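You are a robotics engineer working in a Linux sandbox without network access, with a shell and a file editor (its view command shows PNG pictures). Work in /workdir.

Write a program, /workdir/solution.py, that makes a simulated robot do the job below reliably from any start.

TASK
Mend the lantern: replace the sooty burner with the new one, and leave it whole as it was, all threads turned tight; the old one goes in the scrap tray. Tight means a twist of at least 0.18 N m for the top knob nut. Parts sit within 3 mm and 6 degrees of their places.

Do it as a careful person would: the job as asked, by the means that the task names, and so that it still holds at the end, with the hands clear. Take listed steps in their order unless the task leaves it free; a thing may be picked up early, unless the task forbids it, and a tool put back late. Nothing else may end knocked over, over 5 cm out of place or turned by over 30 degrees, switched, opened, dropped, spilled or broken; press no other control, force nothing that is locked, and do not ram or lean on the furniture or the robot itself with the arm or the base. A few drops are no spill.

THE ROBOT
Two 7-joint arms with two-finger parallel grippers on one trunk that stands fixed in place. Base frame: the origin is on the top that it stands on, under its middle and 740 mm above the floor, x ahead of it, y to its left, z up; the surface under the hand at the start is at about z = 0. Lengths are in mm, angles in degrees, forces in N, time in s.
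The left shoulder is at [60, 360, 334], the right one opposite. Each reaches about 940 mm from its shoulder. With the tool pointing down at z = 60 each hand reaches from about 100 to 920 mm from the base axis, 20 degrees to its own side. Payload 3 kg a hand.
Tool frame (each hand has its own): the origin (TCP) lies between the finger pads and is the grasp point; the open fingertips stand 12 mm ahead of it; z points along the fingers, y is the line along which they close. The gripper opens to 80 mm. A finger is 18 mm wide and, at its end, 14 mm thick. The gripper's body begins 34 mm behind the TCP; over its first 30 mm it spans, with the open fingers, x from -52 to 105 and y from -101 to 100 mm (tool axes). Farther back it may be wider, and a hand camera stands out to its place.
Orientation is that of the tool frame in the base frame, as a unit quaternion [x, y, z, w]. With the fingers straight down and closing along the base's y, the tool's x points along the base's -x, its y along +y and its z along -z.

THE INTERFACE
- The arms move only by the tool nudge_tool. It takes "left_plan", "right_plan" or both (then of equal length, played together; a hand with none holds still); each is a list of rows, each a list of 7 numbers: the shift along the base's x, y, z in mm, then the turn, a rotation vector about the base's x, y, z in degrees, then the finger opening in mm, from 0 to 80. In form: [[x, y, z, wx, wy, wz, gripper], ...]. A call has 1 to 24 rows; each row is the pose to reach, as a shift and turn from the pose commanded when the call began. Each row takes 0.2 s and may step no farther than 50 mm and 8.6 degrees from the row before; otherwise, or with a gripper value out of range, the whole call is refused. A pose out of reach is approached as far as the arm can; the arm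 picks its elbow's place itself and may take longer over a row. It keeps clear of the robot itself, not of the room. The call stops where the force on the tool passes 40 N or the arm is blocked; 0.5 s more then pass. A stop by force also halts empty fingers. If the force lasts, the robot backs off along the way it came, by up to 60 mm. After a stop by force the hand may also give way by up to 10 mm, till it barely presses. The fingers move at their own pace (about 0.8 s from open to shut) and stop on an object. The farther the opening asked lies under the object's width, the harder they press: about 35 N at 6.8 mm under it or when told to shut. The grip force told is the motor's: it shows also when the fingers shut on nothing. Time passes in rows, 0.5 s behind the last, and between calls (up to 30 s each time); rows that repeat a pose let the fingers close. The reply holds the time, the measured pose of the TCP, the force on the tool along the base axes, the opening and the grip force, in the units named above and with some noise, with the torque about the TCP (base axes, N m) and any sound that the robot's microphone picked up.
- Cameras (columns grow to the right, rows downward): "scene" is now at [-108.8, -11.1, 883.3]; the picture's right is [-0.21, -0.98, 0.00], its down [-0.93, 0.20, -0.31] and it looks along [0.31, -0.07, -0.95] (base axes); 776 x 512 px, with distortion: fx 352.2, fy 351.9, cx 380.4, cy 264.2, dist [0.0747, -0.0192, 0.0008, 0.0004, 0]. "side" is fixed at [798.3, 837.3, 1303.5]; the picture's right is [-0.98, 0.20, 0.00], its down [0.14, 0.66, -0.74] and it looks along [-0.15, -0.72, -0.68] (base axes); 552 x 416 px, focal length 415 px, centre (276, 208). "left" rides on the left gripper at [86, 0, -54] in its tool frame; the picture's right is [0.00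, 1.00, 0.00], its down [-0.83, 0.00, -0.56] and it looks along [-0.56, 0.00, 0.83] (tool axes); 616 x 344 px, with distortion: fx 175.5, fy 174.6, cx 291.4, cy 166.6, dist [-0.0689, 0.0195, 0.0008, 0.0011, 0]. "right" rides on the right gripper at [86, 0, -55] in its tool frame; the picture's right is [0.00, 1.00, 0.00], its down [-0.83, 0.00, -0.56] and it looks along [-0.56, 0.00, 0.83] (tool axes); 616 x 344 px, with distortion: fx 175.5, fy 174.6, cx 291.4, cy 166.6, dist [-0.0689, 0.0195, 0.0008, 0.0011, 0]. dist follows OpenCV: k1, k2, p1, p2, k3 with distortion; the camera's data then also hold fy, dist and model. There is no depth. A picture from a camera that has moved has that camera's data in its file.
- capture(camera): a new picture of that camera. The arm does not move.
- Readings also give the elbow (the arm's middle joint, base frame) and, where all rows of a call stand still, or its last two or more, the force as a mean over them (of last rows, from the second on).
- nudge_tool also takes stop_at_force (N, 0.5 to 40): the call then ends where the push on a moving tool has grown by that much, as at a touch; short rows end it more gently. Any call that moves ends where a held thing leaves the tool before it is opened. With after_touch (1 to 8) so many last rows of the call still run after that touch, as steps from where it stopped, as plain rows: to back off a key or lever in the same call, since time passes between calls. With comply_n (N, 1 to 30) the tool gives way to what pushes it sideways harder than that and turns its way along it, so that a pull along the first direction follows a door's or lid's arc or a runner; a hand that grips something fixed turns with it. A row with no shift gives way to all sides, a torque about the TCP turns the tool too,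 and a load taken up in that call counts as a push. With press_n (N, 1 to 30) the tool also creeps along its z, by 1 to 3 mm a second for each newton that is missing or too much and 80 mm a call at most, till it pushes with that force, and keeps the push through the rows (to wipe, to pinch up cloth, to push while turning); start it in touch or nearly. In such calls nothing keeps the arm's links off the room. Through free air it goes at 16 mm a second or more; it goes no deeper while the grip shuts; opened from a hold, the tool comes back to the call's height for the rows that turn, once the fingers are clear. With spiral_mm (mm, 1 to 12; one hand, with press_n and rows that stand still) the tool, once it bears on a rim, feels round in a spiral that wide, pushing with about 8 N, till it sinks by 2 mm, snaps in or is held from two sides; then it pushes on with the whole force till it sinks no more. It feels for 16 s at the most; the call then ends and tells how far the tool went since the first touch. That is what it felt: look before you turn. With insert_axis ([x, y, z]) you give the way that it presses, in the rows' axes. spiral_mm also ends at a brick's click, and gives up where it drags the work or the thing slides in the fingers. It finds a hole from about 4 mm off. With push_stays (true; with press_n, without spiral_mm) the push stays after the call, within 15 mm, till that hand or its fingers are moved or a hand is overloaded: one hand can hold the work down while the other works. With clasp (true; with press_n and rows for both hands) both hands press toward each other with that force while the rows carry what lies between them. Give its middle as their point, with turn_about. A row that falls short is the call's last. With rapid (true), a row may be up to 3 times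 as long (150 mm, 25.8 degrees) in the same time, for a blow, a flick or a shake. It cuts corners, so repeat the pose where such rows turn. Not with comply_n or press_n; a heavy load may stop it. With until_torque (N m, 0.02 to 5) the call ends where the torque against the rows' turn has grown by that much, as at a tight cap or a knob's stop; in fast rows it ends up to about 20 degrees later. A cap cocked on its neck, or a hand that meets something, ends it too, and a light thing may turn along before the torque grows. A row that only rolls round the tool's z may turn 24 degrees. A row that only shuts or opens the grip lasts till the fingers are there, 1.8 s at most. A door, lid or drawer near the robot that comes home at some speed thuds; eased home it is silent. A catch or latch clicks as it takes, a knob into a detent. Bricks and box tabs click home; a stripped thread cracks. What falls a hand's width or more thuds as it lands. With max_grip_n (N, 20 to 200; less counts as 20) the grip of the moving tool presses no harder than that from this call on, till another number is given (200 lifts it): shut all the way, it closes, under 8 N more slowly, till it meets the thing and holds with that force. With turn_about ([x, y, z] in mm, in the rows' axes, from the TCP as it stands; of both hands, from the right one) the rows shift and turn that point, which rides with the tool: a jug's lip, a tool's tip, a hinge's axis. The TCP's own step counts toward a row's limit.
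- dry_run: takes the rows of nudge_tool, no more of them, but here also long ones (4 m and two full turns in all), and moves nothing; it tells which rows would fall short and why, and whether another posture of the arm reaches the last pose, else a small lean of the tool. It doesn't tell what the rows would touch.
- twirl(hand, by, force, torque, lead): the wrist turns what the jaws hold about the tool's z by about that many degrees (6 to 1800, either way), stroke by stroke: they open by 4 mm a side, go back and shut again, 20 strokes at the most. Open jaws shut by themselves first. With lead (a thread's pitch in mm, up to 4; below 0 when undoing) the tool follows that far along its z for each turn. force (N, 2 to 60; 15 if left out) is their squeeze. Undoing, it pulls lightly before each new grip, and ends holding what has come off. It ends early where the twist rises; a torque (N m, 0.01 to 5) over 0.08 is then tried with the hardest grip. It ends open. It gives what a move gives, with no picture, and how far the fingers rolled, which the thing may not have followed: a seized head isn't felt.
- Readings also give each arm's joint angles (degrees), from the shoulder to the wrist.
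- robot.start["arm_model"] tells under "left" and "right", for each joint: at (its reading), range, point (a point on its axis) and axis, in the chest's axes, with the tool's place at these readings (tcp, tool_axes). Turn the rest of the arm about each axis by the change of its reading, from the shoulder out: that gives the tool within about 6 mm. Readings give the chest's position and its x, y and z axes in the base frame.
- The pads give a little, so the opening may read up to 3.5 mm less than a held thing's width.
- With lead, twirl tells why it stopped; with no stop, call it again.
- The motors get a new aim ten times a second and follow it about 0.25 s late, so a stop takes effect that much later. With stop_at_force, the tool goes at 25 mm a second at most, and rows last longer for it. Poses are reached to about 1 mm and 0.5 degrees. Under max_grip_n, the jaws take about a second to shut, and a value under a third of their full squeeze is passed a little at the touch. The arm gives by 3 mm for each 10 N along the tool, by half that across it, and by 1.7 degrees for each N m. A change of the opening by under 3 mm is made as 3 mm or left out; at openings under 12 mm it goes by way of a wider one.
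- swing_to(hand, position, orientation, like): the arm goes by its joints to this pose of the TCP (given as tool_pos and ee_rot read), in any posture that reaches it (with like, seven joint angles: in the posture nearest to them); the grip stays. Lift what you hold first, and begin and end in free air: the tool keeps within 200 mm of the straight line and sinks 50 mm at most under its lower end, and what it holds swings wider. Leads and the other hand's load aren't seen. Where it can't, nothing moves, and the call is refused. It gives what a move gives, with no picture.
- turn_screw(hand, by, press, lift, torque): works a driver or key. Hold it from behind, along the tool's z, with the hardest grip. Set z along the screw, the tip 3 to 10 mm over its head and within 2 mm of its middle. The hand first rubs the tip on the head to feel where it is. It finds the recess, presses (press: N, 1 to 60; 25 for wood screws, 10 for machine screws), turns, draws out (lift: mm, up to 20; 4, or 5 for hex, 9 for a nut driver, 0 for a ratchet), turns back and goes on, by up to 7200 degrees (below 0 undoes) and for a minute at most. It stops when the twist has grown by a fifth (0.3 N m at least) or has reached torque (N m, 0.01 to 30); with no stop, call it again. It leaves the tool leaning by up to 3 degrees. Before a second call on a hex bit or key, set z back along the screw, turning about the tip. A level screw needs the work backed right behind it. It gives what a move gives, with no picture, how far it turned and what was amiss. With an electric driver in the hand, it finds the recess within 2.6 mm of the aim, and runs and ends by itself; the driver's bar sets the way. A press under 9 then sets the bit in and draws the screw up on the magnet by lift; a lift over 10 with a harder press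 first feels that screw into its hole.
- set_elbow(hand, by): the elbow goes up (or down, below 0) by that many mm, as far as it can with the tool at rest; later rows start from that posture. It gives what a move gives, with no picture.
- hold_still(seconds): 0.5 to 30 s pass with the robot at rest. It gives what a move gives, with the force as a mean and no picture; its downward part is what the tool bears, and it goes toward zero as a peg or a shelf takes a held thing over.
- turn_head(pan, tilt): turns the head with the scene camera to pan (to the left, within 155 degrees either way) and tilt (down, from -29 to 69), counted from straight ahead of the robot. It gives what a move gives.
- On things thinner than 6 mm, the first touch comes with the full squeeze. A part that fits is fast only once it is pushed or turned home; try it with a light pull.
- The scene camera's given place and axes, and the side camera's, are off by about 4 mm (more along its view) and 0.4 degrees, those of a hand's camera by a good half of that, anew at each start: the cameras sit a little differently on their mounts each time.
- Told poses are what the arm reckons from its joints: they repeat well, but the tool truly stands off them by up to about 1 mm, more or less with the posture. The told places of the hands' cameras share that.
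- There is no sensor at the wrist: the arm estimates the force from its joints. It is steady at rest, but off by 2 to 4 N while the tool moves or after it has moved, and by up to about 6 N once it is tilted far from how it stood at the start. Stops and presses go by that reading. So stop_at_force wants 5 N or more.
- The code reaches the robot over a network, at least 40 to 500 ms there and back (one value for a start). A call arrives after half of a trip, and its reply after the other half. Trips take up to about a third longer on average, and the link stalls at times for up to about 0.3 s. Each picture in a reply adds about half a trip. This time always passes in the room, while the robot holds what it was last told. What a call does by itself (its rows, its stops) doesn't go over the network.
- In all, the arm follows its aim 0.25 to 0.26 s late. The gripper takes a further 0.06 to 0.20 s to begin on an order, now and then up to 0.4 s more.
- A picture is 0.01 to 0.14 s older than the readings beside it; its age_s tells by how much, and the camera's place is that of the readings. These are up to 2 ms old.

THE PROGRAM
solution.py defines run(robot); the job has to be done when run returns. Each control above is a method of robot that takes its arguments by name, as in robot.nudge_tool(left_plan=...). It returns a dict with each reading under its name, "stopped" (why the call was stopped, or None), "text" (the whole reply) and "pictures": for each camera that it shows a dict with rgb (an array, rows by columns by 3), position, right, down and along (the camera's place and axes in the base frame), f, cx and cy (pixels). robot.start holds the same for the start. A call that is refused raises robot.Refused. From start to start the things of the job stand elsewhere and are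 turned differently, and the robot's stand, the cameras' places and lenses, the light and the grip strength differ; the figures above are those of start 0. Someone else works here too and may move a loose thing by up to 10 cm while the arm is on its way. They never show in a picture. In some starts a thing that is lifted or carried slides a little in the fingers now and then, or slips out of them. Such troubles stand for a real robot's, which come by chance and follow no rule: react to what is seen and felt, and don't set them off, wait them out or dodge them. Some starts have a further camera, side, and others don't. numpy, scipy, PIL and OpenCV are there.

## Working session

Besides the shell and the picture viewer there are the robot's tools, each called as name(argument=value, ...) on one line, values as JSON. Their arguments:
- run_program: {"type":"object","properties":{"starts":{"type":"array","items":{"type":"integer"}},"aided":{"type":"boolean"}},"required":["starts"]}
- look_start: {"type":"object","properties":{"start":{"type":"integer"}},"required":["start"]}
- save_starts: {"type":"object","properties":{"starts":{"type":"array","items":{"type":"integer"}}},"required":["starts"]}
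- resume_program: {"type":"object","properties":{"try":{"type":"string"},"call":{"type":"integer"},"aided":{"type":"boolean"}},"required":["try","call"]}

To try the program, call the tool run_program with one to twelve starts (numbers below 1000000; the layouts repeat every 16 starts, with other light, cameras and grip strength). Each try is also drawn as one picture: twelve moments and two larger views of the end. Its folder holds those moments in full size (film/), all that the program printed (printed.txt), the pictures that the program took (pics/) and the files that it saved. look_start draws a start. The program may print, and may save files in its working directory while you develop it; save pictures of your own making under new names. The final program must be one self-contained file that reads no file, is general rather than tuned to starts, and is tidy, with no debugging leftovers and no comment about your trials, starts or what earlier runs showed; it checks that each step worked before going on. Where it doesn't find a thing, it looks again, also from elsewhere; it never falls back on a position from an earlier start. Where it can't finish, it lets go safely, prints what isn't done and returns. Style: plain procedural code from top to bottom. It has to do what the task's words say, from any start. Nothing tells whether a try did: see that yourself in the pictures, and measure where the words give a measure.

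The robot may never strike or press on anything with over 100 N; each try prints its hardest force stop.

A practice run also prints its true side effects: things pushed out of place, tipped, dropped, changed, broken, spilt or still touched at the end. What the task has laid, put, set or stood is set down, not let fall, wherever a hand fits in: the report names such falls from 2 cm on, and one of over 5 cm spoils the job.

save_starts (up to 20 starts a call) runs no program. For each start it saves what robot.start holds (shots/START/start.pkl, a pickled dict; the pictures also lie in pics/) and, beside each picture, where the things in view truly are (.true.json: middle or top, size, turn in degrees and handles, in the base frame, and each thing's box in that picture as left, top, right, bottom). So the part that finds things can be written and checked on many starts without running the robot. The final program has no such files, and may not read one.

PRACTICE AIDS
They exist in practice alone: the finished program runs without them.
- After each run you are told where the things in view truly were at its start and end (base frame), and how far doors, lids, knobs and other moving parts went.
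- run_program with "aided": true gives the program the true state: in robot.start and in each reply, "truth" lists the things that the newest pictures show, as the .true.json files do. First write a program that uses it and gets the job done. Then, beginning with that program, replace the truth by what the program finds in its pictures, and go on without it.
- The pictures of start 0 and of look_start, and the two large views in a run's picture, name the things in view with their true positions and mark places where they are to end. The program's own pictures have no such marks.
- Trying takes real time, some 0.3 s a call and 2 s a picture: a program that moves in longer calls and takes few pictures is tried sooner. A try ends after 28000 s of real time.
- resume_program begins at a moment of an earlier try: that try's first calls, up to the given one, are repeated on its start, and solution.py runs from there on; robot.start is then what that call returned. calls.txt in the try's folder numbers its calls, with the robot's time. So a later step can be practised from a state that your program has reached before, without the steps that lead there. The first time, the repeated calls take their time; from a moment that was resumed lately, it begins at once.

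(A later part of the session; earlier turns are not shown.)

```bash
cd /workdir; cat src/p8_find.py
```

```text
# ---------------------------------------------------------------- finding things

# The scores from which a fit counts: anywhere, for a loose part, for a part on the rod, for the lantern near its place.
SEEN, SUSPECTED, ON_ROD, GLIMPSED = 0.42, 0.32, 0.26, 0.19
NEAR = 18
PIXEL_CENTRE = 0.9, 0.55  # the told picture coordinates of the first pixel's middle
# Where things are looked for first, how far around, and in which turns.
HAUNTS = {'leaflet': ((390, -40), 300, range(-130, -49, 4)), 'lantern': ((150, -30), 400, [0]),
          'tray': ((220, 250), 400, range(0, 180, 15)), 'stand': ((230, -400), 300, range(0, 90, 15)),
          'burner': ((230, -400), 300, [0])}

# The leans at which a fallen part may rest.  The globe and the mantle are alike at both ends.
LEANS = {'nut': (55, 90, 180), 'shade': (180,), 'chimney': (90, 180), 'shield': (148, 180), 'globe': (90,),
         'mantle': (90,), 'burner': (90, 119, 180), 'sooty burner': (90, 119, 180)}


def note_mounts(world):
    """Note how the hand cameras are told to sit on their tools."""
    for hand in SIDE:
        picture, (tcp, axes) = world['robot'].start['pictures'][hand], tool(world, hand)
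        camera = np.column_stack([picture[key] for key in ('right', 'down', 'along')])
        world['mount'][hand] = (picture['position'] - tcp) @ axes, axes.T @ camera


def blank_arms(world, view):
    for hand in SIDE:
        centres, radii, link = arm_balls(hand, world['joints'][hand][None])
        seen = link < (5 if hand == view['camera'] else 9)
        blank_balls(view, centres[0, seen], radii[seen])


def view_of(world, camera, picture):
    """Prepare a picture for fitting.  The fingers show where a hand camera truly sits."""
    rgb = np.asarray(picture['rgb'])
    view = dict(picture, camera=camera, colour=rgb.astype(np.float32) / np.float32(rgb.mean()), tones=tones(rgb),
                place=np.array(picture['position'], float), free=np.ones(rgb.shape[:2], np.float32),
                axes=np.column_stack([picture[key] for key in ('right', 'down', 'along')]))
    view.update(edge_maps(view['colour']), cx=picture['cx'] - PIXEL_CENTRE[0], cy=picture['cy'] - PIXEL_CENTRE[1])
    if camera not in SIDE:
        view['place'] += world['scene shift'] * (camera == 'scene')
        blank_arms(world, view)
        return view
    (offset, turn), gap = world['mount'][camera], world['reply'][camera + '_finger_gap']
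    view['tool'] = view['axes'] @ turn.T
    view['tcp'] = view['place'] - view['tool'] @ offset
    holding = world['held'] and camera == world['hand']
    if not holding:
        world['mount errors'][camera].append(mount_error(view, gap))
    view['place'] += view['tool'] @ np.median(world['mount errors'][camera], 0)
    blank_gripper(view, gap)
    if holding:
        see_held(world, view)
    return view


def look(world, camera):
    world['view'] = view_of(world, camera, world['robot'].capture(camera=camera)['pictures'][camera])
    return world['view']


def see_held(world, view):
    """Measure where the foot of the held part is, counted from the TCP, and blank the part out.

    The part is most likely where it was gripped, or straight under that place.
    """
    name, part, across = world['held'], PARTS[world['held']], view['tool'][:, 1]
    ahead = np.cross(across, [0, 0, -1])
    foot = view['tcp'] + part['back'] * ahead - [0, 0, part['grip']]
    shifts = grid(np.arange(-5, 5.1, 0.5), np.arange(-1.5, 1.6, 0.5), np.arange(-13, 3.1, 0.5))
    places, shape = foot + shifts @ [ahead, across, [0, 0, 1]], model(view, [(name, 0)], np.array([*foot, 0, 0]))
    odds = 1 / (1 + shifts ** 2 @ [0.02, 0.04, 0] + np.minimum(0.02 * shifts[:, 2] ** 2, 0.1))
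    best = places[(match(view, shape, places, 'sharp') * odds).argmax()]
    seen = match(view, shape, best[None], 'plain')[0] > 0.2
    world['offset'] = best - view['tcp'] if seen else None
    blank_out(view, outline([(name, 0)], np.array([*(best if seen else foot), 0, 0])))


def without_others(world, view, name):
    """The view without the robot and the other things, among which there are some that look like parts."""
    view = dict(view, free=view['free'].copy())
    if name in PARTS:
        blank_arms(world, view)
        blank_balls(view, MAST[MAST[:, 3] < 60, :3], MAST[MAST[:, 3] < 60, 3] + 6)
        for other in set(world['blocks']) & {'lantern', 'leaflet', *PARTS} - {name, 'globe'}:
            if not fallen(world, other):
                blank_out(view, outline(pieces_of(world, other), np.array([*world['where'][other], *world['stance'][other]])))
    return view


def resting_height(name, lean):
    """The height of the middle of a part's foot, where the part rests on the table at this lean."""
    return -outline([(name, 0)], np.array([0, 0, 0, 0, lean]), 0)[:, 2].min()


def stances(world, name, wide, loose):
    """The heights, turns and leans in which a thing may rest."""
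    if name not in PARTS:
        return [(0, turn, 0) for turn in (HAUNTS[name][2] if wide else world['stance'][name][:1])]
    if fallen(world, name) and not loose:
        return [(resting_height(name, world['stance'][name][1]), *world['stance'][name])]
    found = [(0, 0, 0), (TRAY_FLOOR, 0, 0)]
    if 'stand' in world['where']:
        found += [(STAND_TOP, 0, 0)] + [(STAND_TOP - 2, world['stance']['stand'][0] + 90 * k, 25) for k in range(4)]
    for lean in LEANS[name] if loose else ():
        found += [(resting_height(name, lean), turn, lean) for turn in range(0, 360, 20 if lean < 180 else 360)]
    return found


def may_rest(world, view, name, places, stance):
    """Whether a thing can rest at the places in this stance."""
    good = np.ones(len(places), bool)
    if name not in PARTS:
        return good
    z, _, lean = stance
    if masked(view, lean):
        middles = places + pose_axes([0, 0, *stance])[:, 2] * PARTS[name]['height'] / 2
        good &= sample(view['mask'], project(view, middles[:, None] + ring(9, 0, 6))).mean(1) > 0.4
    for place in world['refuted'].get(name, [])[1:]:
        good &= np.linalg.norm(places[:, :2] - place, axis=1) > NEAR
    radius, floor = PARTS[name]['radius'], places * [1, 1, 0] - [0, 0, 99]
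    apart = {key: block_distances(floor, blocks).min(1) for key, blocks in world['blocks'].items() if key != name}
    to_stand, to_tray = (apart.pop(key, np.full(len(places), 99.)) for key in ('stand', 'tray'))
    del apart['room']
    good &= np.min([*apart.values(), block_distances(floor, FEET).min(1)], 0) > radius - 14
    good &= (np.abs(to_tray) > radius - 9) & (places[:, 0] > -20)
    if lean == 25:
        return good & (to_stand > -8) & (to_stand < radius + 3)
    if lean == 0:
        return good & {0: (to_stand > radius - 9) & (to_tray > 0), STAND_TOP: to_stand < 5, TRAY_FLOOR: to_tray < 0}[z]
    return good & (to_stand > 0)


def refined(view, pieces, pose):
    """A leaning part's pose with its turn and lean refined as well, and its score."""
    return settle(view, pieces, pose, [1, 1, 0, 8, 4 * (pose[4] < 45)])


def record_pose(world, name, pose):
    half = np.array([0, 0, PARTS[name]['height'] / 2 if name in PARTS else 0])
    record(world, name, *(pose[:3] + pose_axes(pose) @ half - half), *pose[3:])


def sight(world, view, name, centre, reach, loose=False):
    """Look for a thing in a view, within reach of the centre, and note where it is; gives whether it shows.

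    A loose part may lie any way up, and has to be inspected afterward.
    """
    wide, pieces = reach > 2 * NEAR, pieces_of(world, name)
    free = (0, 0, 0) if name not in PANELS else (0, 1.5 if name == 'leaflet' or not wide else 7, 0)
    view = with_mask(without_others(world, view, name) if wide else view, name)
    pose, score = spot(view, pieces, centre, reach, stances(world, name, wide, loose), free,
                       partial(may_rest, world, view, name))
    if score > 0.2 and 0 < pose[4] < 180:
        pose, score = refined(view, pieces, pose)
    if score < (GLIMPSED if name == 'lantern' and not wide else SUSPECTED if loose or fallen(world, name) else SEEN):
        return False
    record_pose(world, name, pose)
    world['loose'] |= {name} if loose else set()
    return True


def look_from_above(world, hand, x, y):
    """Bring a hand high over a place and take a picture with it."""
    use(world, hand)
    dx, dy = grid([0, 50, -50, 100], [0, 50, -50]).T
    visit(world, *spot_visits(x + dx, y + dy, np.hypot(dx, dy) / 30, [(0, SWING_HEIGHT, 25)], HEADINGS[::6]))
    return look(world, hand)


def search(world, name, centre, reach, loose=False):
    """Look for a thing from above with a hand and with the head: around the centre, then all over the table."""
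    places = [(max(centre[0], 200), centre[1])] * 2 + [(280, -130), (280, 170), (280, -400), (150, 0)]
    for k, (x, y) in enumerate(places):
        hand = world['hand'] if world['held'] or k == 0 else 'left' if y > 0 else 'right'
        if k == 1 and not world['held']:
            rest(world, world['hand'])
        for camera in ('scene',) if k == 1 else (hand, 'scene'):
            try:
                view = look(world, camera) if camera == 'scene' else look_from_above(world, hand, x, y)
            except Blocked:
                continue
            if sight(world, view, name, *((centre, reach) if k < 2 else ((x, y), 350)), loose):
                return
    raise Trouble('the %s is nowhere to be seen' % name)


def still_there(world, name):
    """Look at a thing with the working hand and note where it is; gives False if the way to it has to be planned anew."""
    name = 'lantern' if name in world['stack'] else name
    before, view = world['where'][name], look(world, world['hand'])
    if sight(world, view, name, before, 2 * NEAR if fallen(world, name) else NEAR):
        world['refuted'][name] = []
        return np.linalg.norm(world['where'][name][:2] - before[:2]) < 10
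    world['refuted'].setdefault(name, []).append(before[:2])
    if not sight(world, view, name, before, 140, fallen(world, name)):
        search(world, name, before[:2], 200, name in PARTS)
    return False


def close_views(world, name):
    """Two pictures of a part on the table, from near by and from different sides."""
    (x, y, _), top, views = world['where'][name], world['blocks'][name][0, 6], []
    steps = [(0, top + 60, 5), (-30, top + 75, 20), (40, top + 85, 25), (0, top + 125, 10), (0, TRAVEL_HEIGHT, 10)]
    chains = np.vstack([visits(x, y, [step], HEADINGS[::2]) for step in steps])
    costs = (chains[:, 0, 2] - top - 60) / 14 + world['dice'].uniform(0, 2, len(chains))
    use(world, best_hand(world, 60, (chains, costs))[0])
    world['gap'][world['hand']] = 60
    for _ in range(2):
        visit(world, chains, costs)
        views.append(with_mask(look(world, world['hand']), name, close=True))
        costs = costs + 20 * (np.abs(wrapped(chains[:, 0, 3] - here(world)[3])) < 60)
    return views


def inspect(world, name):
    """Find out how a loose part rests, by the pose that fits two close views best."""
    views, pieces, options = close_views(world, name), [(name, 0)], [(0, None)]
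    place, possible = world['where'][name][:2], stances(world, name, False, True)
    for view in views:
        for lean in {stance[2] for stance in possible}:
            pose = spot(view, pieces, place, 2 * NEAR, [stance for stance in possible if stance[2] == lean],
                        allowed=partial(may_rest, world, view, name))[0]
            if pose is not None:
                pose = refined(view, pieces, pose)[0] if 0 < lean < 180 else pose
                score = np.mean([settle(other, pieces, pose, [0.3, 0.3, 0, 0, 0])[1] for other in views])
                options.append((score + 0.02 * (lean == 0), pose))
    score, pose = max(options, key=lambda option: option[0])
    if score < SUSPECTED:
        world['refuted'].setdefault(name, []).extend([place] * 2)
        search(world, name, place, 300, True)
        raise Missed(name)
    record_pose(world, name, pose)
    world['loose'].remove(name)


def find_loose(world, name, on_rod=True):
    """Find a part that has left the fingers: on the rod, in the tray or on the table, whichever way up.

    A part that seems to be on the rod counts as raised, so that it is gripped again.
    """
    view, place, lantern = look(world, world['hand']), here(world)[:2], world['where']['lantern']
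    forget(world, name)
    world['left at'].pop(name, None)
    world['failed'].pop(name, None)
    seat, scores = PARTS[name]['seat'], [0]
    heights = [seat + THREAD_LENGTH] if name == 'nut' else [seat + 0.1, LEDGE]
    if on_rod and np.linalg.norm(place - lantern[:2]) < 200:
        scores = [spot(view, [(name, z)], lantern, 5, [(0, 0, 0)])[1] - 0.2 * (z == LEDGE) for z in heights]
    if max(scores) > SEEN or not sight(world, view, name, place, 250, True):
        if max(scores) > ON_ROD:
            return put_on(world, name, heights[np.argmax(scores)] - seat)
        search(world, name, place, 300, True)


def note_table(world, views):
    """Note the places in front of the robot that the pictures show to be bare table."""
    places = grid(np.arange(40, 591, 20), np.arange(-400, 331, 20), [0])
    points, bare = places[:, None] + np.vstack([ring(15, 0, 6), ring(38, 0, 14)]), 0
    for view in views:
        pixels = project(view, points)
        tone, low_high = sample(view['tones'], pixels), np.array(WOOD)
        wood = ((tone > low_high[:, 0]) & (tone < low_high[:, 1])).all(2)
        bare = bare | (wood & (sample(view['free'], pixels) > 0.99))
    world['table'] = places[(bare.mean(1) > 0.8) & (places @ [1, 0.63, 0] < 640), :2]


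def survey(world):
    """Find the lantern, the tray, the leaflet, the stand and the new burner, and put the arms at rest."""
    note_mounts(world)
    views = {camera: view_of(world, camera, picture) for camera, picture in world['robot'].start['pictures'].items()}
    missing = [name for name in ('leaflet', 'lantern', 'tray') if not sight(world, views['scene'], name, *HAUNTS[name][:2])]
    note_room(world)
    if missing:
        world['blocks']['unknown'] = np.array([[350, 0, 0, 330, 420, 0, 270.]])
    for hand in ('right', 'left'):
        rest(world, hand)
    scene = look(world, 'scene')
    for name in missing:
        if not sight(world, scene, name, *HAUNTS[name][:2]):
            search(world, name, *HAUNTS[name][:2])
    world['blocks'].pop('unknown', None)
    note_room(world)
    close = look_from_above(world, 'right', 280, -400)
    rough = world['where']['leaflet']
    if not missing and sight(world, close, 'leaflet', rough, NEAR):
        world['scene shift'] = world['where']['leaflet'] - rough
        scene['place'] += world['scene shift']
        for name in ('lantern', 'tray'):
            record(world, name, *(world['where'][name] + world['scene shift']), *world['stance'][name])
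    sight(world, close, 'stand', *HAUNTS['stand'][:2])
    if not sight(world, close, 'burner', *HAUNTS['burner'][:2]):
        search(world, 'burner', *HAUNTS['burner'][:2])
    note_table(world, [scene, close])
```

```bash
cd /workdir; sed -n 1,330p src/p9_job.py
```

```text
# ---------------------------------------------------------------- handling the parts


def free_spots(world, name):
    """Places on the table with room for the part, and what it costs to go there."""
    part, (x, y) = PARTS[name], world['table'].T
    blocks = np.vstack([value for key, value in world['blocks'].items() if key != name] + [FEET])
    room = block_distances(np.column_stack([x, y, 0 * x]), blocks).min(1) - part['radius']
    away = np.hypot(x - world['where']['lantern'][0], y - world['where']['lantern'][1])
    free = (room > 22) & (away > 95 + part['radius'])
    spots = np.column_stack([x, y, np.tile([0, 0, 0, part['radius'], part['height']], (len(x), 1))])
    for other, balls in world['kept free'].items():
        if name not in WHOLE or WHOLE.index(other) < WHOLE.index(name):
            free &= (block_distances(balls[:, :3], spots) - balls[:, 3:]).min(0) > 0
    return x[free], y[free], (away / 120 + np.maximum(45 - room, 0) / 12)[free]


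def spot_visits(x, y, costs, steps, headings):
    """Chains and their costs for all pairs of a place and a heading."""
    count = len(headings)
    return visits(np.repeat(x, count), np.repeat(y, count), steps, np.tile(headings, len(x))), np.repeat(costs, count)


def clear_height(part):
    """How high the TCP has to be for the held part to pass over the rod."""
    return max(TRAVEL_HEIGHT, ROD_TOP + 17 + part['grip'])


def lantern_steps(name):
    """The steps of a visit to the lantern: where the rod shows beside the held part, over it, and down."""
    part = PARTS[name]
    return [(part['aside'], clear_height(part), part['tilt']), (part['back'], clear_height(part), part['tilt']),
            (part['back'], part['seat'] + part['grip'], part['tilt'])]


def table_steps(name, foot=0):
    part = PARTS[name]
    return [(part['back'], foot + part['grip'] + 55, part['tilt']), (part['back'], foot + part['grip'], part['tilt'])]


def lantern_errand(world, name, first=0):
    return visits(*world['where']['lantern'][:2], lantern_steps(name)[first:]), 0


def table_errand(world, name):
    x, y, foot = world['where'][name]
    return visits(x, y, table_steps(name, foot)), 0


def parking_errand(world, name):
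    return spot_visits(*free_spots(world, name), table_steps(name), HEADINGS[::3])


def tray_errand(world):
    """The hand stands steeper over the tray, to clear its rim."""
    x, y, _ = world['where']['tray']
    chains = np.vstack([visits(x + dx, y + dy, [(0, 130, tilt), (0, TRAY_FLOOR + 33, tilt)], HEADINGS[::2])
                        for tilt in (38, 20) for dx, dy in ((0, 0), (8, 8), (8, -8))])
    return chains, (38 - chains[:, 0, 4]) / 4 + np.hypot(chains[:, 0, 0] - x, chains[:, 0, 1] - y) / 6


def without(world, names):
    """The world as it will be with these things out of the way."""
    return dict(world, blocks={key: value for key, value in world['blocks'].items() if key not in names})


def side_spots(world, name):
    """Places from which a hand can take the part to the lantern: x, y, costs and the balls of that arm there."""
    part, bare = PARTS[name], without(world, [name] + (world['stack'] if 'sooty burner' in world['stack'] else []))
    hand = best_hand(bare, open_gap(part), lantern_errand(world, name), parking_errand(world, name))[0]
    chains, costs = promising(bare, hand, *parking_errand(world, name), open_gap(part))
    if len(chains):
        q, rooms, numbers = high_postures(dict(bare, joints=REST), hand, chains, costs, open_gap(part), None, 400)
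    if len(chains) == 0 or len(q) == 0:
        return [], [], [], []
    ends = chains[numbers, -1]
    low = follow(dict(bare, joints=REST), hand, q, np.stack([at_height(ends, SWING_HEIGHT), ends], 1), open_gap(part))[0]
    centres, radii, link = arm_balls(hand, low, open_gap(part))
    radii = np.broadcast_to(radii + np.where(link == 8, 5, 14) + AMPLE, centres.shape[:2])
    x, y, heading = ends[:, 0], ends[:, 1], np.radians(ends[:, 3])
    return (x + part['back'] * np.cos(heading), y + part['back'] * np.sin(heading),
            costs[numbers] + np.maximum(2 * AMPLE - rooms, 0), np.dstack([centres, radii]))


def reserve(world):
    """Keep places free for the parts that need most room, with room for the arm that handles them."""
    plans = []
    for attempt in range(5):
        plan, worst = dict(world, hand='left', **{'kept free': dict(world['kept free'])}), 0
        for name in ('mantle', 'globe', 'shade'):
            x, y, costs, balls = side_spots(plan, name)
            if len(x):
                best = np.argmin(costs + world['dice'].uniform(0, 3 * attempt, len(x)))
                plan['kept free'][name] = np.vstack([balls[best], [x[best], y[best], 20, PARTS[name]['radius'] + 25]])
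            worst = max(worst, costs[best] if len(x) else 99)
        plans.append((worst, plan['kept free']))
        if worst < 2 * AMPLE:
            break
    world['kept free'] = min(plans, key=lambda plan: plan[0])[1]


def over(world, place, back, z):
    """The pose at a height that brings the TCP to a place, or that far short of it."""
    heading = np.radians(here(world)[3])
    return here(world, x=place[0] - back * np.cos(heading), y=place[1] - back * np.sin(heading), z=z)


def feel_down(world, z, wanted, mm=5, force=6):
    """Sink toward z and give the height reached; a stop above the wanted height has to come twice."""
    x, y = here(world)[:2]
    reached = np.inf
    for _ in range(4):
        glide(world, [here(world, x=x, y=y, z=z)], mm, stop_at_force=force)
        last, reached = reached, tool(world, world['hand'])[0][2]
        if reached <= wanted or reached > last - 0.8:
            break
    return reached


def grasp(world, name, z):
    """Sink to the height z around the part and shut the fingers; gives whether they hold it."""
    part = PARTS[name]
    glide(world, [here(world, z=min(here(world)[2], z + 28))], 30)
    if feel_down(world, z, z + 1.5) < z + 3:
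        for _ in range(2):
            excess = set_gap(world, part['width'] - 8, max_grip_n=part['squeeze']) - part['width']
            if -4.5 < excess < 2.5:
                return True
            set_gap(world, open_gap(part))
            if excess < 0:
                break
            glide(world, [here(world, z=here(world)[2] + 2)])
    glide(world, [here(world, z=max(z + 55, TRAVEL_HEIGHT if name in world['stack'] else 0))], 25)
    return False


def lift(world, name):
    """Raise the grasped part off the rod or the table."""
    on_rod = name in world['stack']
    world['held'] = name
    forget(world, name)
    z = clear_height(PARTS[name]) if on_rod else here(world)[2] + 40
    if not glide(world, [here(world, z=z)], 14):
        raise Trouble('the %s does not come free' % name)


def let_go(world, z):
    """Open the fingers around the part and rise to the height z."""
    name, world['held'] = world['held'], None
    set_gap(world, open_gap(PARTS[name]))
    glide(world, [here(world, z=z)], 25)


def turning_costs(world, name, wanted):
    """What each heading costs: the wanted one least, those that have failed most."""
    costs = sum(12. * (np.abs(wrapped(HEADINGS - heading)) < 25) for heading in world['failed'].get(name, []))
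    return costs + (0 * HEADINGS if wanted is None else np.minimum(np.abs(wrapped(HEADINGS - wanted)) / 3, 9))


def fail(world, name):
    world['failed'].setdefault(name, []).append(here(world)[3])
    raise Missed(name)


def take(world, name):
    """Pick a part from the lantern or from the table."""
    part = PARTS[name]
    world['gap'][world['hand']], world['steps'] = open_gap(part), table_steps(name)
    chains = (lantern_errand(world, name, 1) if name in world['stack'] else table_errand(world, name))[0]
    chain = visit(world, chains, turning_costs(world, name, world['left at'].get(name)))
    if not still_there(world, name):
        raise Missed(name)
    x, y, foot = world['where'][name]
    glide(world, [over(world, (x, y), part['back'], chain[0, 2])])
    if not grasp(world, name, foot + part['grip']):
        fail(world, name)
    world['taken at'][name] = world['taken at'].get(name, 0) + here(world)[3] - world['left at'].pop(name, 0)
    lift(world, name)


def set_down(world, z):
    """Lower the held part till it stands, which it should with the TCP at z, and let go of it."""
    glide(world, [here(world, z=z + 16)], 25)
    feel_down(world, z - 7, z + 2, 1.5)
    let_go(world, z + 55)


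def park(world, name, spots=None):
    """Stand the held part on the best of the spots (x, y, costs), or on any free place of the table."""
    visit(world, *spot_visits(*(spots or free_spots(world, name)), world['steps'], HEADINGS[::3]))
    back, z, _ = world['steps'][-1]
    record(world, name, *over(world, here(world), -back, 0)[:2], 0)
    world['left at'][name] = here(world)[3]
    world['kept free'].pop(name, None)
    set_down(world, z)
    if name not in world['loose']:
        still_there(world, name)


def line_up(world, name, chains, costs=0):
    """Bring the held part over the rod; gives the height of the TCP over the part's foot."""
    chain = visit(world, chains, costs)
    if not still_there(world, 'lantern'):
        raise Missed('lantern')
    offset = world['offset']
    if offset is None:
        world['stuck'] = True
        raise Missed(name)
    glide(world, [over(world, world['where']['lantern'] - offset, 0, chain[0, 2])], 30)
    glide(world, [here(world, z=ROD_TOP + 5 - offset[2])], 20)
    return -offset[2]


def feel_for_hole(world, mm):
    """Let the hand feel round in a spiral till the held part slips down the rod; gives the height reached."""
    nudge(world, rows_to(world, np.array([here(world)] * 2)), press_n=5, spiral_mm=mm, insert_axis=[0, 0, -1])
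    aim_here(world, world['hand'])
    check_held(world)
    return here(world)[2]


def thread(world, name):
    """Put the held part over the rod and down to its seat.  It may catch at the tip and at the foot of the thread."""
    part = PARTS[name]
    costs = turning_costs(world, 'rod', world['taken at'][name] if name in COVERS else None)
    hang = line_up(world, name, lantern_errand(world, name)[0], costs)
    seat, reached = part['seat'] + hang, here(world)[2]
    for _ in range(6):
        for z, mm in ((ROD_TOP - 14 + hang, 2), (seat + 6, 5), (seat - 4, 1.5)):
            if reached > z + 1.5:
                reached = feel_down(world, z, np.inf, mm)
            if reached > z + 1.5:
                break
        if reached > seat + 2.5:
            reached = feel_for_hole(world, 3 if reached - hang + part['height'] > ROD_TOP - 1 else 1.5)
        if reached <= seat + 2.5:
            let_go(world, clear_height(part))
            return put_on(world, name)
    glide(world, [here(world, z=clear_height(part))], 14)
    world['stuck'] = 'rod' in world['failed']
    fail(world, 'rod')


def scrap(world, name):
    """Lay the held burner in the tray."""
    aside = visit(world, *tray_errand(world))[0, :3] - world['where']['tray']
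    if not still_there(world, 'tray'):
        raise Missed('tray')
    glide(world, [over(world, world['where']['tray'] + aside, 0, 130)])
    set_down(world, TRAY_FLOOR + 33)
    if not sight(world, look(world, world['hand']), name, here(world), NEAR):
        find_loose(world, name, on_rod=False)


def pick_anyhow(world, name, goals):
    """Pick a part from the table with the hand and tilt that suit both it and the goals (x, y, costs)."""
    part, (x, y, foot), options = PARTS[name], world['where'][name], []
    gap, grip, widths = (58, 18, (16, 40)) if 'burner' in name else (open_gap(part), part['grip'], part['width'] + np.array([-5, 3]))
    costs, low = turning_costs(world, name, None), without(world, ['stand'])
    for back, tilt in ((2, 44), (4, 53), (2, 25), (0, 8)):
        source = visits(x, y, [(back, foot + grip + 60, tilt), (back, foot + grip, tilt)])
        steps = [(back, grip + 60, tilt), (back, grip, tilt)]
        for hand in (world['hand'], OTHER[world['hand']]):
            room = min(room_for(low, hand, source, costs, gap), 2 * AMPLE)
            onward = room > SCANT and room_for(world, hand, *spot_visits(*goals, steps, HEADINGS[::3]), gap) > 0
            options.append((room + 10 * onward - len(options) / 4 - world['doubt'][hand] / 2, hand, source, steps))
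        if max(option[0] for option in options) > 10 + AMPLE:
            break
    _, hand, source, world['steps'] = max(options, key=lambda option: option[0])
    use(world, hand)
    world['gap'][hand] = gap
    stand = world['blocks'].pop('stand', np.zeros((0, 7)))
    try:
        visit(world, source, costs)
    finally:
        world['blocks']['stand'] = stand
    if not still_there(world, name):
        raise Missed(name)
    x, y, foot = world['where'][name]
    glide(world, [over(world, (x, y), world['steps'][0][0], foot + grip + rise) for rise in (60, 24)], 30)
    if feel_down(world, foot + grip, foot + grip + 4) < foot + grip + 8:
        if widths[0] < set_gap(world, part['width'] - 8, max_grip_n=part['squeeze']) < widths[1]:
            return lift(world, name)
    set_gap(world, gap)
    glide(world, [here(world, z=foot + grip + 60)], 25)
    fail(world, name)


def pick_fallen(world, name):
    """Pick up a part that lies on its side or stands on its head, so that the hand can tilt it toward upright."""
    part, (turn, lean), options = PARTS[name], world['stance'][name], []
    if part['radius'] > 1.2 * part['height']:
        raise Trouble('the %s lies upside down' % name)
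    gap, grip = min(80, 2 * part['radius'] + 28), part['height'] * (0.4 if 'burner' in name else 0.62)
    shift = (grip - part['height'] / 2) * pose_axes([0, 0, 0, turn, lean])[:, 2]
    low, high = max(17, part['radius'] * (lean < 135)), max(22, np.hypot(part['radius'], grip) - 2)
    for way, tilt, then in ((0, -22, 58), (0, -8, 58), (0, 8, 58), (180, 55, -24), (180, 42, -24), (180, 28, -24)):
        z, then = max(low, 20 * (tilt > 45)), np.clip(then, tilt - lean, tilt + lean)
        source = visits(*(world['where'][name] + shift)[:2], [(0, z + 70, tilt), (0, z, tilt)])
        off = np.abs(wrapped(HEADINGS - turn - way)) * (lean < 135)
        errand = source[off < 13], (off / 3 + turning_costs(world, name, None))[off < 13]
        for hand in SIDE:
            room = min(room_for(world, hand, *errand, gap), AMPLE) - world['doubt'][hand] / 2
            options.append((room + abs(then - tilt) / 6 - errand[1].min(), hand, errand, then))
    _, hand, errand, then = max(options, key=lambda option: option[0])
    use(world, hand)
    world['gap'][hand], world['steps'] = gap, [(0, high + 55, then), (0, high, then)]
    z = visit(world, *errand)[-1, 2]
    if not still_there(world, name):
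        raise Missed(name)
    world['loose'].add(name)
    glide(world, [over(world, world['where'][name] + shift, 0, z + rise) for rise in (70, part['radius'] + 18)], 30)
    if feel_down(world, z, z + 4) < z + 7:
        if -8 < set_gap(world, part['width'] - 8, max_grip_n=part['squeeze']) - 2 * part['radius'] < 3:
            return lift(world, name)
    set_gap(world, gap)
    glide(world, [here(world, z=z + 70)], 25)
    fail(world, name)


def relay(world, name):
    """Move a part on the table to a place from which a hand can take it to the lantern."""
    for _ in range(3):
        x, y, costs, balls = side_spots(world, name)
        if len(x) == 0:
            raise Blocked('there is no room on the table for the %s' % name)
        pick_anyhow(world, name, (x, y, costs))
        goals = spot_visits(x, y, costs, world['steps'], HEADINGS[::3])
        if room_for(world, world['hand'], *goals, open_gap(PARTS[name])) > 0:
            park(world, name, (x, y, costs))
```

```bash
cd /workdir; sed -n 331,640p src/p9_job.py
```

```text
            spot = world['where'][name]
            world['kept free'][name] = balls[(np.hypot(x - spot[0], y - spot[1]) + costs / 10).argmin()]
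            del world['left at'][name]
            return
        free_x, free_y, _ = free_spots(world, name)
        park(world, name, (free_x, free_y, np.hypot(free_x - x[0], free_y - y[0]) / 30))
    raise Blocked('the %s could not be brought within reach' % name)


def fetch(world, name):
    """Take a part from the table with a hand that can bring it to the lantern."""
    for attempt in range(2):
        hand, room = best_hand(world, open_gap(PARTS[name]), table_errand(world, name), lantern_errand(world, name))
        if name == 'nut':
            turner = nut_stroke(world, ('left', 'right'))[0]
            if room_for(world, turner, *table_errand(world, name), open_gap(PARTS[name])) > 0:
                hand = turner
        if room > SCANT or attempt:
            break
        relay(world, name)
    use(world, hand)
    take(world, name)
    world['kept free'].pop(name, None)


# ---------------------------------------------------------------- the nut


def nut_visits(world, half, way):
    """Chains that come down on the nut and turn by twice half, to the left (way 1) or to the right (-1)."""
    chains = visits(*world['where']['lantern'][:2], [(0, TRAVEL_HEIGHT, 0), (0, NUT_GRIP + 0.1, 0), (0, NUT_GRIP, 0)])
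    chains[..., 3] += way * half * np.array([-1, -1, 1])
    return chains


def nut_stroke(world, hands):
    """The hand for the nut and half the longest stroke that it has room for."""
    options = []
    for half in (87, 65, 45, 30, 18):
        for hand in hands:
            options.append((room_for(world, hand, nut_visits(world, half, 1), 0, 40) - world['doubt'][hand], hand, half))
            if options[-1][0] >= AMPLE + 2:
                return hand, half
    return max(options)[1:]


def stroke(world, angle, degrees=22, **options):
    """Grip the nut and turn it by the angle, in rows of that many degrees; gives how far it turned."""
    hand, part, before = world['hand'], PARTS['nut'], here(world)
    gap = world['gap'][hand] = part['width'] - 8
    poses = between(before, before + [0, 0, PITCH * angle / 360, angle, 0], 45, degrees)[:23]
    reply = nudge(world, np.vstack([[0, 0, 0, 0, 0, 0, gap], rows_to(world, poses)]), max_grip_n=part['squeeze'], **options)
    after = poses[-1]
    if reply['stopped'] or 'out of reach' in reply['text']:
        aim_here(world, hand)
        after[3] = before[3] + angle / 2 + wrapped(here(world)[3] - before[3] - angle / 2)
    if 'press_n' in options:
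        after[2] = tool(world, hand)[0][2] - GIVE * reply[hand + '_wrist_force'][2]
    aim_at(world, after)
    if abs(reply[hand + '_finger_gap'] - part['width']) > 4:
        world['held'] = None
        raise Dropped('nut')
    return abs(after[3] - before[3])


def release(world):
    """Ease the press on the nut and open the fingers; gives the twist that they bore."""
    hand = world['hand']
    torque, eased = world['reply'][hand + '_torque'][2], here(world, z=tool(world, hand)[0][2])
    rows = rows_to(world, np.array([eased, eased]))
    world['held'], world['gap'][hand], rows[1, 6] = None, 40, 40
    nudge(world, rows)
    aim_at(world, eased)
    return torque - world['reply'][hand + '_torque'][2]


def go_back(world, start, z, half, way):
    """Come to the start of the next stroke, which is planned anew if the elbow has drifted."""
    hand, start = world['hand'], at_height(start, z)
    centred = start + [0, 0, 0, way * half + wrapped(here(world)[3] - start[3] - way * half), 0]
    nudge(world, rows_to(world, np.vstack([centred, between(centred, start, 45, 22)])))
    aim_at(world, at_height(start, tool(world, hand)[0][2]))
    if abs(here(world)[2] - z) > 1.5:
        glide(world, [start])
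    swept = np.array([[start, start + [0, 0, 0, 2 * half * way, 0]]])
    if follow(world, hand, world['joints'][hand][None], swept, 40)[1][0] < min(0, world['stroke room'] - 3):
        glide(world, [here(world, z=TRAVEL_HEIGHT)], 25)
        visit(world, nut_visits(world, half, way))
        glide(world, [here(world, x=start[0], y=start[1]), here(world, x=start[0], y=start[1], z=z + 18)], 30)
        feel_down(world, z, z + 1.5)
        return stroke_start(world, half, way)
    return start


def stroke_start(world, half, way):
    """Take the pose as the start of the strokes, and note how much room they have."""
    start = here(world, tilt=0)
    glide(world, [start])
    swept = np.array([[start, start + [0, 0, 0, 2 * half * way, 0]]])
    world['stroke room'] = follow(world, world['hand'], world['joints'][world['hand']][None], swept, 40)[1][0]
    return start


def comes_free(world):
    """Pull lightly on the held nut; if the lantern hangs on it, go down again."""
    hand, z = world['hand'], here(world)[2]
    before = world['robot'].hold_still(seconds=0.5)[hand + '_wrist_force'][2]
    free = glide(world, [here(world, z=z + 7)], 2.5, stop_at_force=7)
    if free and world['robot'].hold_still(seconds=0.5)[hand + '_wrist_force'][2] > before - 4:
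        return True
    glide(world, [here(world, z=z)], 3)
    return False


def unscrew(world, half):
    """Undo the nut and lift it off.  The first turn is made under pressure, so that the lantern stays."""
    world['gap'][world['hand']], world['steps'] = 50, table_steps('nut')
    visit(world, nut_visits(world, half, 1))
    if not still_there(world, 'nut'):
        raise Missed('lantern')
    glide(world, [over(world, world['where']['nut'], 0, TRAVEL_HEIGHT)])
    if not grasp(world, 'nut', NUT_GRIP):
        raise Missed('nut')
    start, due = stroke_start(world, half, 1), THREAD_TURN + 140
    turned = stroke(world, min(2 * half, 50), 8, press_n=11)
    for _ in range(150):
        if turned >= due - 1:
            if comes_free(world):
                return lift(world, 'nut')
            due += 2 * half
        if due > 2 * THREAD_TURN:
            break
        release(world)
        start = go_back(world, start, NUT_GRIP + min(THREAD_LENGTH, PITCH * turned / 360), half, 1)
        turned += stroke(world, max(10, (due - turned - 0.5) % (2 * half) + 0.5))
    raise Trouble('the nut does not come off')


def seat_nut(world, half):
    """Find the rod's tip with the held nut: where it fits, it sinks 2 mm lower than beside it."""
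    hang = line_up(world, 'nut', nut_visits(world, half, -1))
    aim, axes = here(world), tool_axes(here(world))
    glide(world, [aim + [*(4 * axes[:, 1]), 0, 0]])
    rim = feel_down(world, ROD_TOP + hang - 7, ROD_TOP + hang + 1.5, 1.5)
    for k in range(50 if rim > ROD_TOP + hang - 5 else 0):
        hop = aim + [*(np.sqrt(k) * axes[:, :2] @ [0.65 * np.cos(2.4 * k), 0.42 * np.sin(2.4 * k)]), 0, 0]
        poses = [here(world, z=rim + 2.5)] + [at_height(hop, rim + dz) for dz in (2.5, 2.5, 0.5, -1, -2.5)]
        nudge(world, rows_to(world, np.array(poses)))
        aim_at(world, poses[-1])
        check_held(world)
        if tool(world, world['hand'])[0][2] < rim - 1.2:
            return
    glide(world, [here(world, z=TRAVEL_HEIGHT)], 14)
    world['stuck'] = 'rod' in world['failed']
    fail(world, 'rod')


def screw_on(world, half):
    """Set the nut on the rod and run it down.  The last strokes are short and press on it, so that the lantern stays."""
    seat_nut(world, half)
    start, turned, twists = stroke_start(world, half, -1), 0, [0, 0, 0]
    put_on(world, 'nut')
    while np.mean(twists[-3:]) < TIGHT + 0.06 and len(twists) < 150 and turned < THREAD_TURN + 1100:
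        angle = min(2 * half, THREAD_TURN - 70 - turned)
        if angle < 20:
            turned += stroke(world, -20, 4, press_n=11)
        else:
            turned += stroke(world, -angle, press_n=8) if turned < 400 else stroke(world, -angle)
        twists.append(release(world) * (angle < 20))
        start = go_back(world, start, NUT_GRIP + max(0, THREAD_LENGTH - PITCH * turned / 360), half, -1)
    world['twist'] = np.mean(twists[-3:])
    glide(world, [here(world, z=TRAVEL_HEIGHT)], 25)


# ---------------------------------------------------------------- the job


def begin(robot):
    """What the program knows, about the arms, about the things, and about how the job is going."""
    world = {'robot': robot, 'dice': np.random.default_rng(0), 'hand': 'left', 'held': None, 'joints': {}, 'pose': {},
             'aim': {}, 'gap': dict.fromkeys(SIDE, 80), 'mount': {}, 'mount errors': {'left': [], 'right': []},
             'scene shift': np.zeros(3), 'where': {}, 'stance': {}, 'blocks': {}, 'refuted': {}, 'kept free': {},
             'stack': ['sooty burner'] + WHOLE[1:], 'raised': 0, 'left at': {}, 'taken at': {}, 'prepared': False,
             'refused': {'left': [], 'right': []}, 'loose': set(), 'tight': False,
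             'twist': 0, 'stuck': False, 'failed': {}, 'doubt': dict.fromkeys(SIDE, 0)}
    note(world, robot.start)
    for hand in SIDE:
        aim_here(world, hand)
    return world


def prepare(world):
    """Bring the new burner within reach and keep room for the parts that need most."""
    relay(world, 'burner')
    reserve(world)
    world['prepared'] = True


def pick_next(world):
    """Take the part whose turn it is."""
    stack = world['stack']
    for name in [name for name in PARTS if name not in stack and not (name == 'sooty burner' and scrapped(world))]:
        if name in world['loose']:
            return inspect(world, name)
        if fallen(world, name):
            return pick_fallen(world, name)
    if not world['prepared']:
        return prepare(world)
    if 'sooty burner' not in stack and not world['raised'] and stack != WHOLE:
        if scrapped(world):
            return fetch(world, WHOLE[len(stack)])
        return pick_anyhow(world, 'sooty burner', [[value] for value in (*world['where']['tray'][:2], 0)])
    name = stack[-1]
    if world['raised'] and name in world['failed']:
        return find_loose(world, name, on_rod=False)
    if name == 'nut' and not world['raised']:
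        hand, half = nut_stroke(world, ('left', 'right'))
        use(world, hand)
        return unscrew(world, half)
    onward = tray_errand(world) if name == 'sooty burner' else parking_errand(world, name)
    use(world, best_hand(world, open_gap(PARTS[name]), lantern_errand(world, name), onward)[0])
    take(world, name)


def place_held(world):
    """Put the held part where it belongs at this stage."""
    name = world['held']
    if name == 'sooty burner':
        scrap(world, name)
    elif not scrapped(world) or name != WHOLE[len(world['stack'])] or world['steps'] != table_steps(name):
        park(world, name)
    elif name == 'nut':
        screw_on(world, nut_stroke(world, [world['hand']])[1])
    else:
        thread(world, name)


def next_step(world):
    """Pick or place a part.  A part that cannot be brought to its place is put down, to be gripped anew."""
    name = world['held']
    try:
        if name is None:
            pick_next(world)
        elif world['stuck']:
            world['stuck'] = False
            park(world, name)
        else:
            place_held(world)
            world['doubt'], world['failed'] = dict.fromkeys(SIDE, 0), {}
    except Blocked:
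        world['doubt'][world['hand']] += 12
        world['stuck'] = world['held'] is not None
        if world['doubt'][world['hand']] > 30:
            world['kept free'] = {}
        raise
    except Dropped as dropped:
        name, world['stuck'] = str(dropped), False
        set_gap(world, open_gap(PARTS[name]))
        glide(world, [here(world, z=max(here(world)[2], clear_height(PARTS[name])))], 25)
        find_loose(world, name)
        raise


def finish(world):
    """Take the hand away and see that the lantern stands whole."""
    whole = sight(world, look(world, world['hand']), 'lantern', world['where']['lantern'], NEAR)
    rise(world)
    if not whole:
        raise Trouble('the lantern does not look whole')


def mend(world):
    survey(world)
    setbacks = 0
    while setbacks < 30 and world['reply']['time_s'] < 4000:
        if world['stack'] == WHOLE and world['twist'] >= TIGHT:
            return finish(world)
        try:
            next_step(world)
        except Missed:
            setbacks += 1
    raise Trouble('there were too many setbacks')


def let_go_safely(world):
    """Stand what the hand holds on the table, or else on what is under it, and bring the hand up."""
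    name = world['held']
    if name and np.linalg.norm(here(world)[:2] - world['where']['lantern'][:2]) > 12:
        with suppress(Trouble, Missed):
            park(world, name)
    if world['held']:
        feel_down(world, 25, np.inf)
        world['held'] = None
    set_gap(world, min(80, world['reply'][world['hand'] + '_finger_gap'] + 24))
    glide(world, [here(world, z=max(here(world)[2], TRAVEL_HEIGHT + 35))], 25)


def run(robot):
    world = begin(robot)
    try:
        mend(world)
    except (Trouble, Missed, robot.Refused) as trouble:
        print('Stopped:', trouble)
        with suppress(robot.Refused):
            let_go_safely(world)
    left = [] if scrapped(world) else ['the old burner is not in the scrap tray']
    left += ['the %s is not on the lantern' % name for name in WHOLE if name not in world['stack']]
    left += [] if world['twist'] >= TIGHT or 'sooty burner' in world['stack'] else ['the nut is not tight']
    print('Not done: ' + '; '.join(left) if left else 'The lantern is mended.')
```

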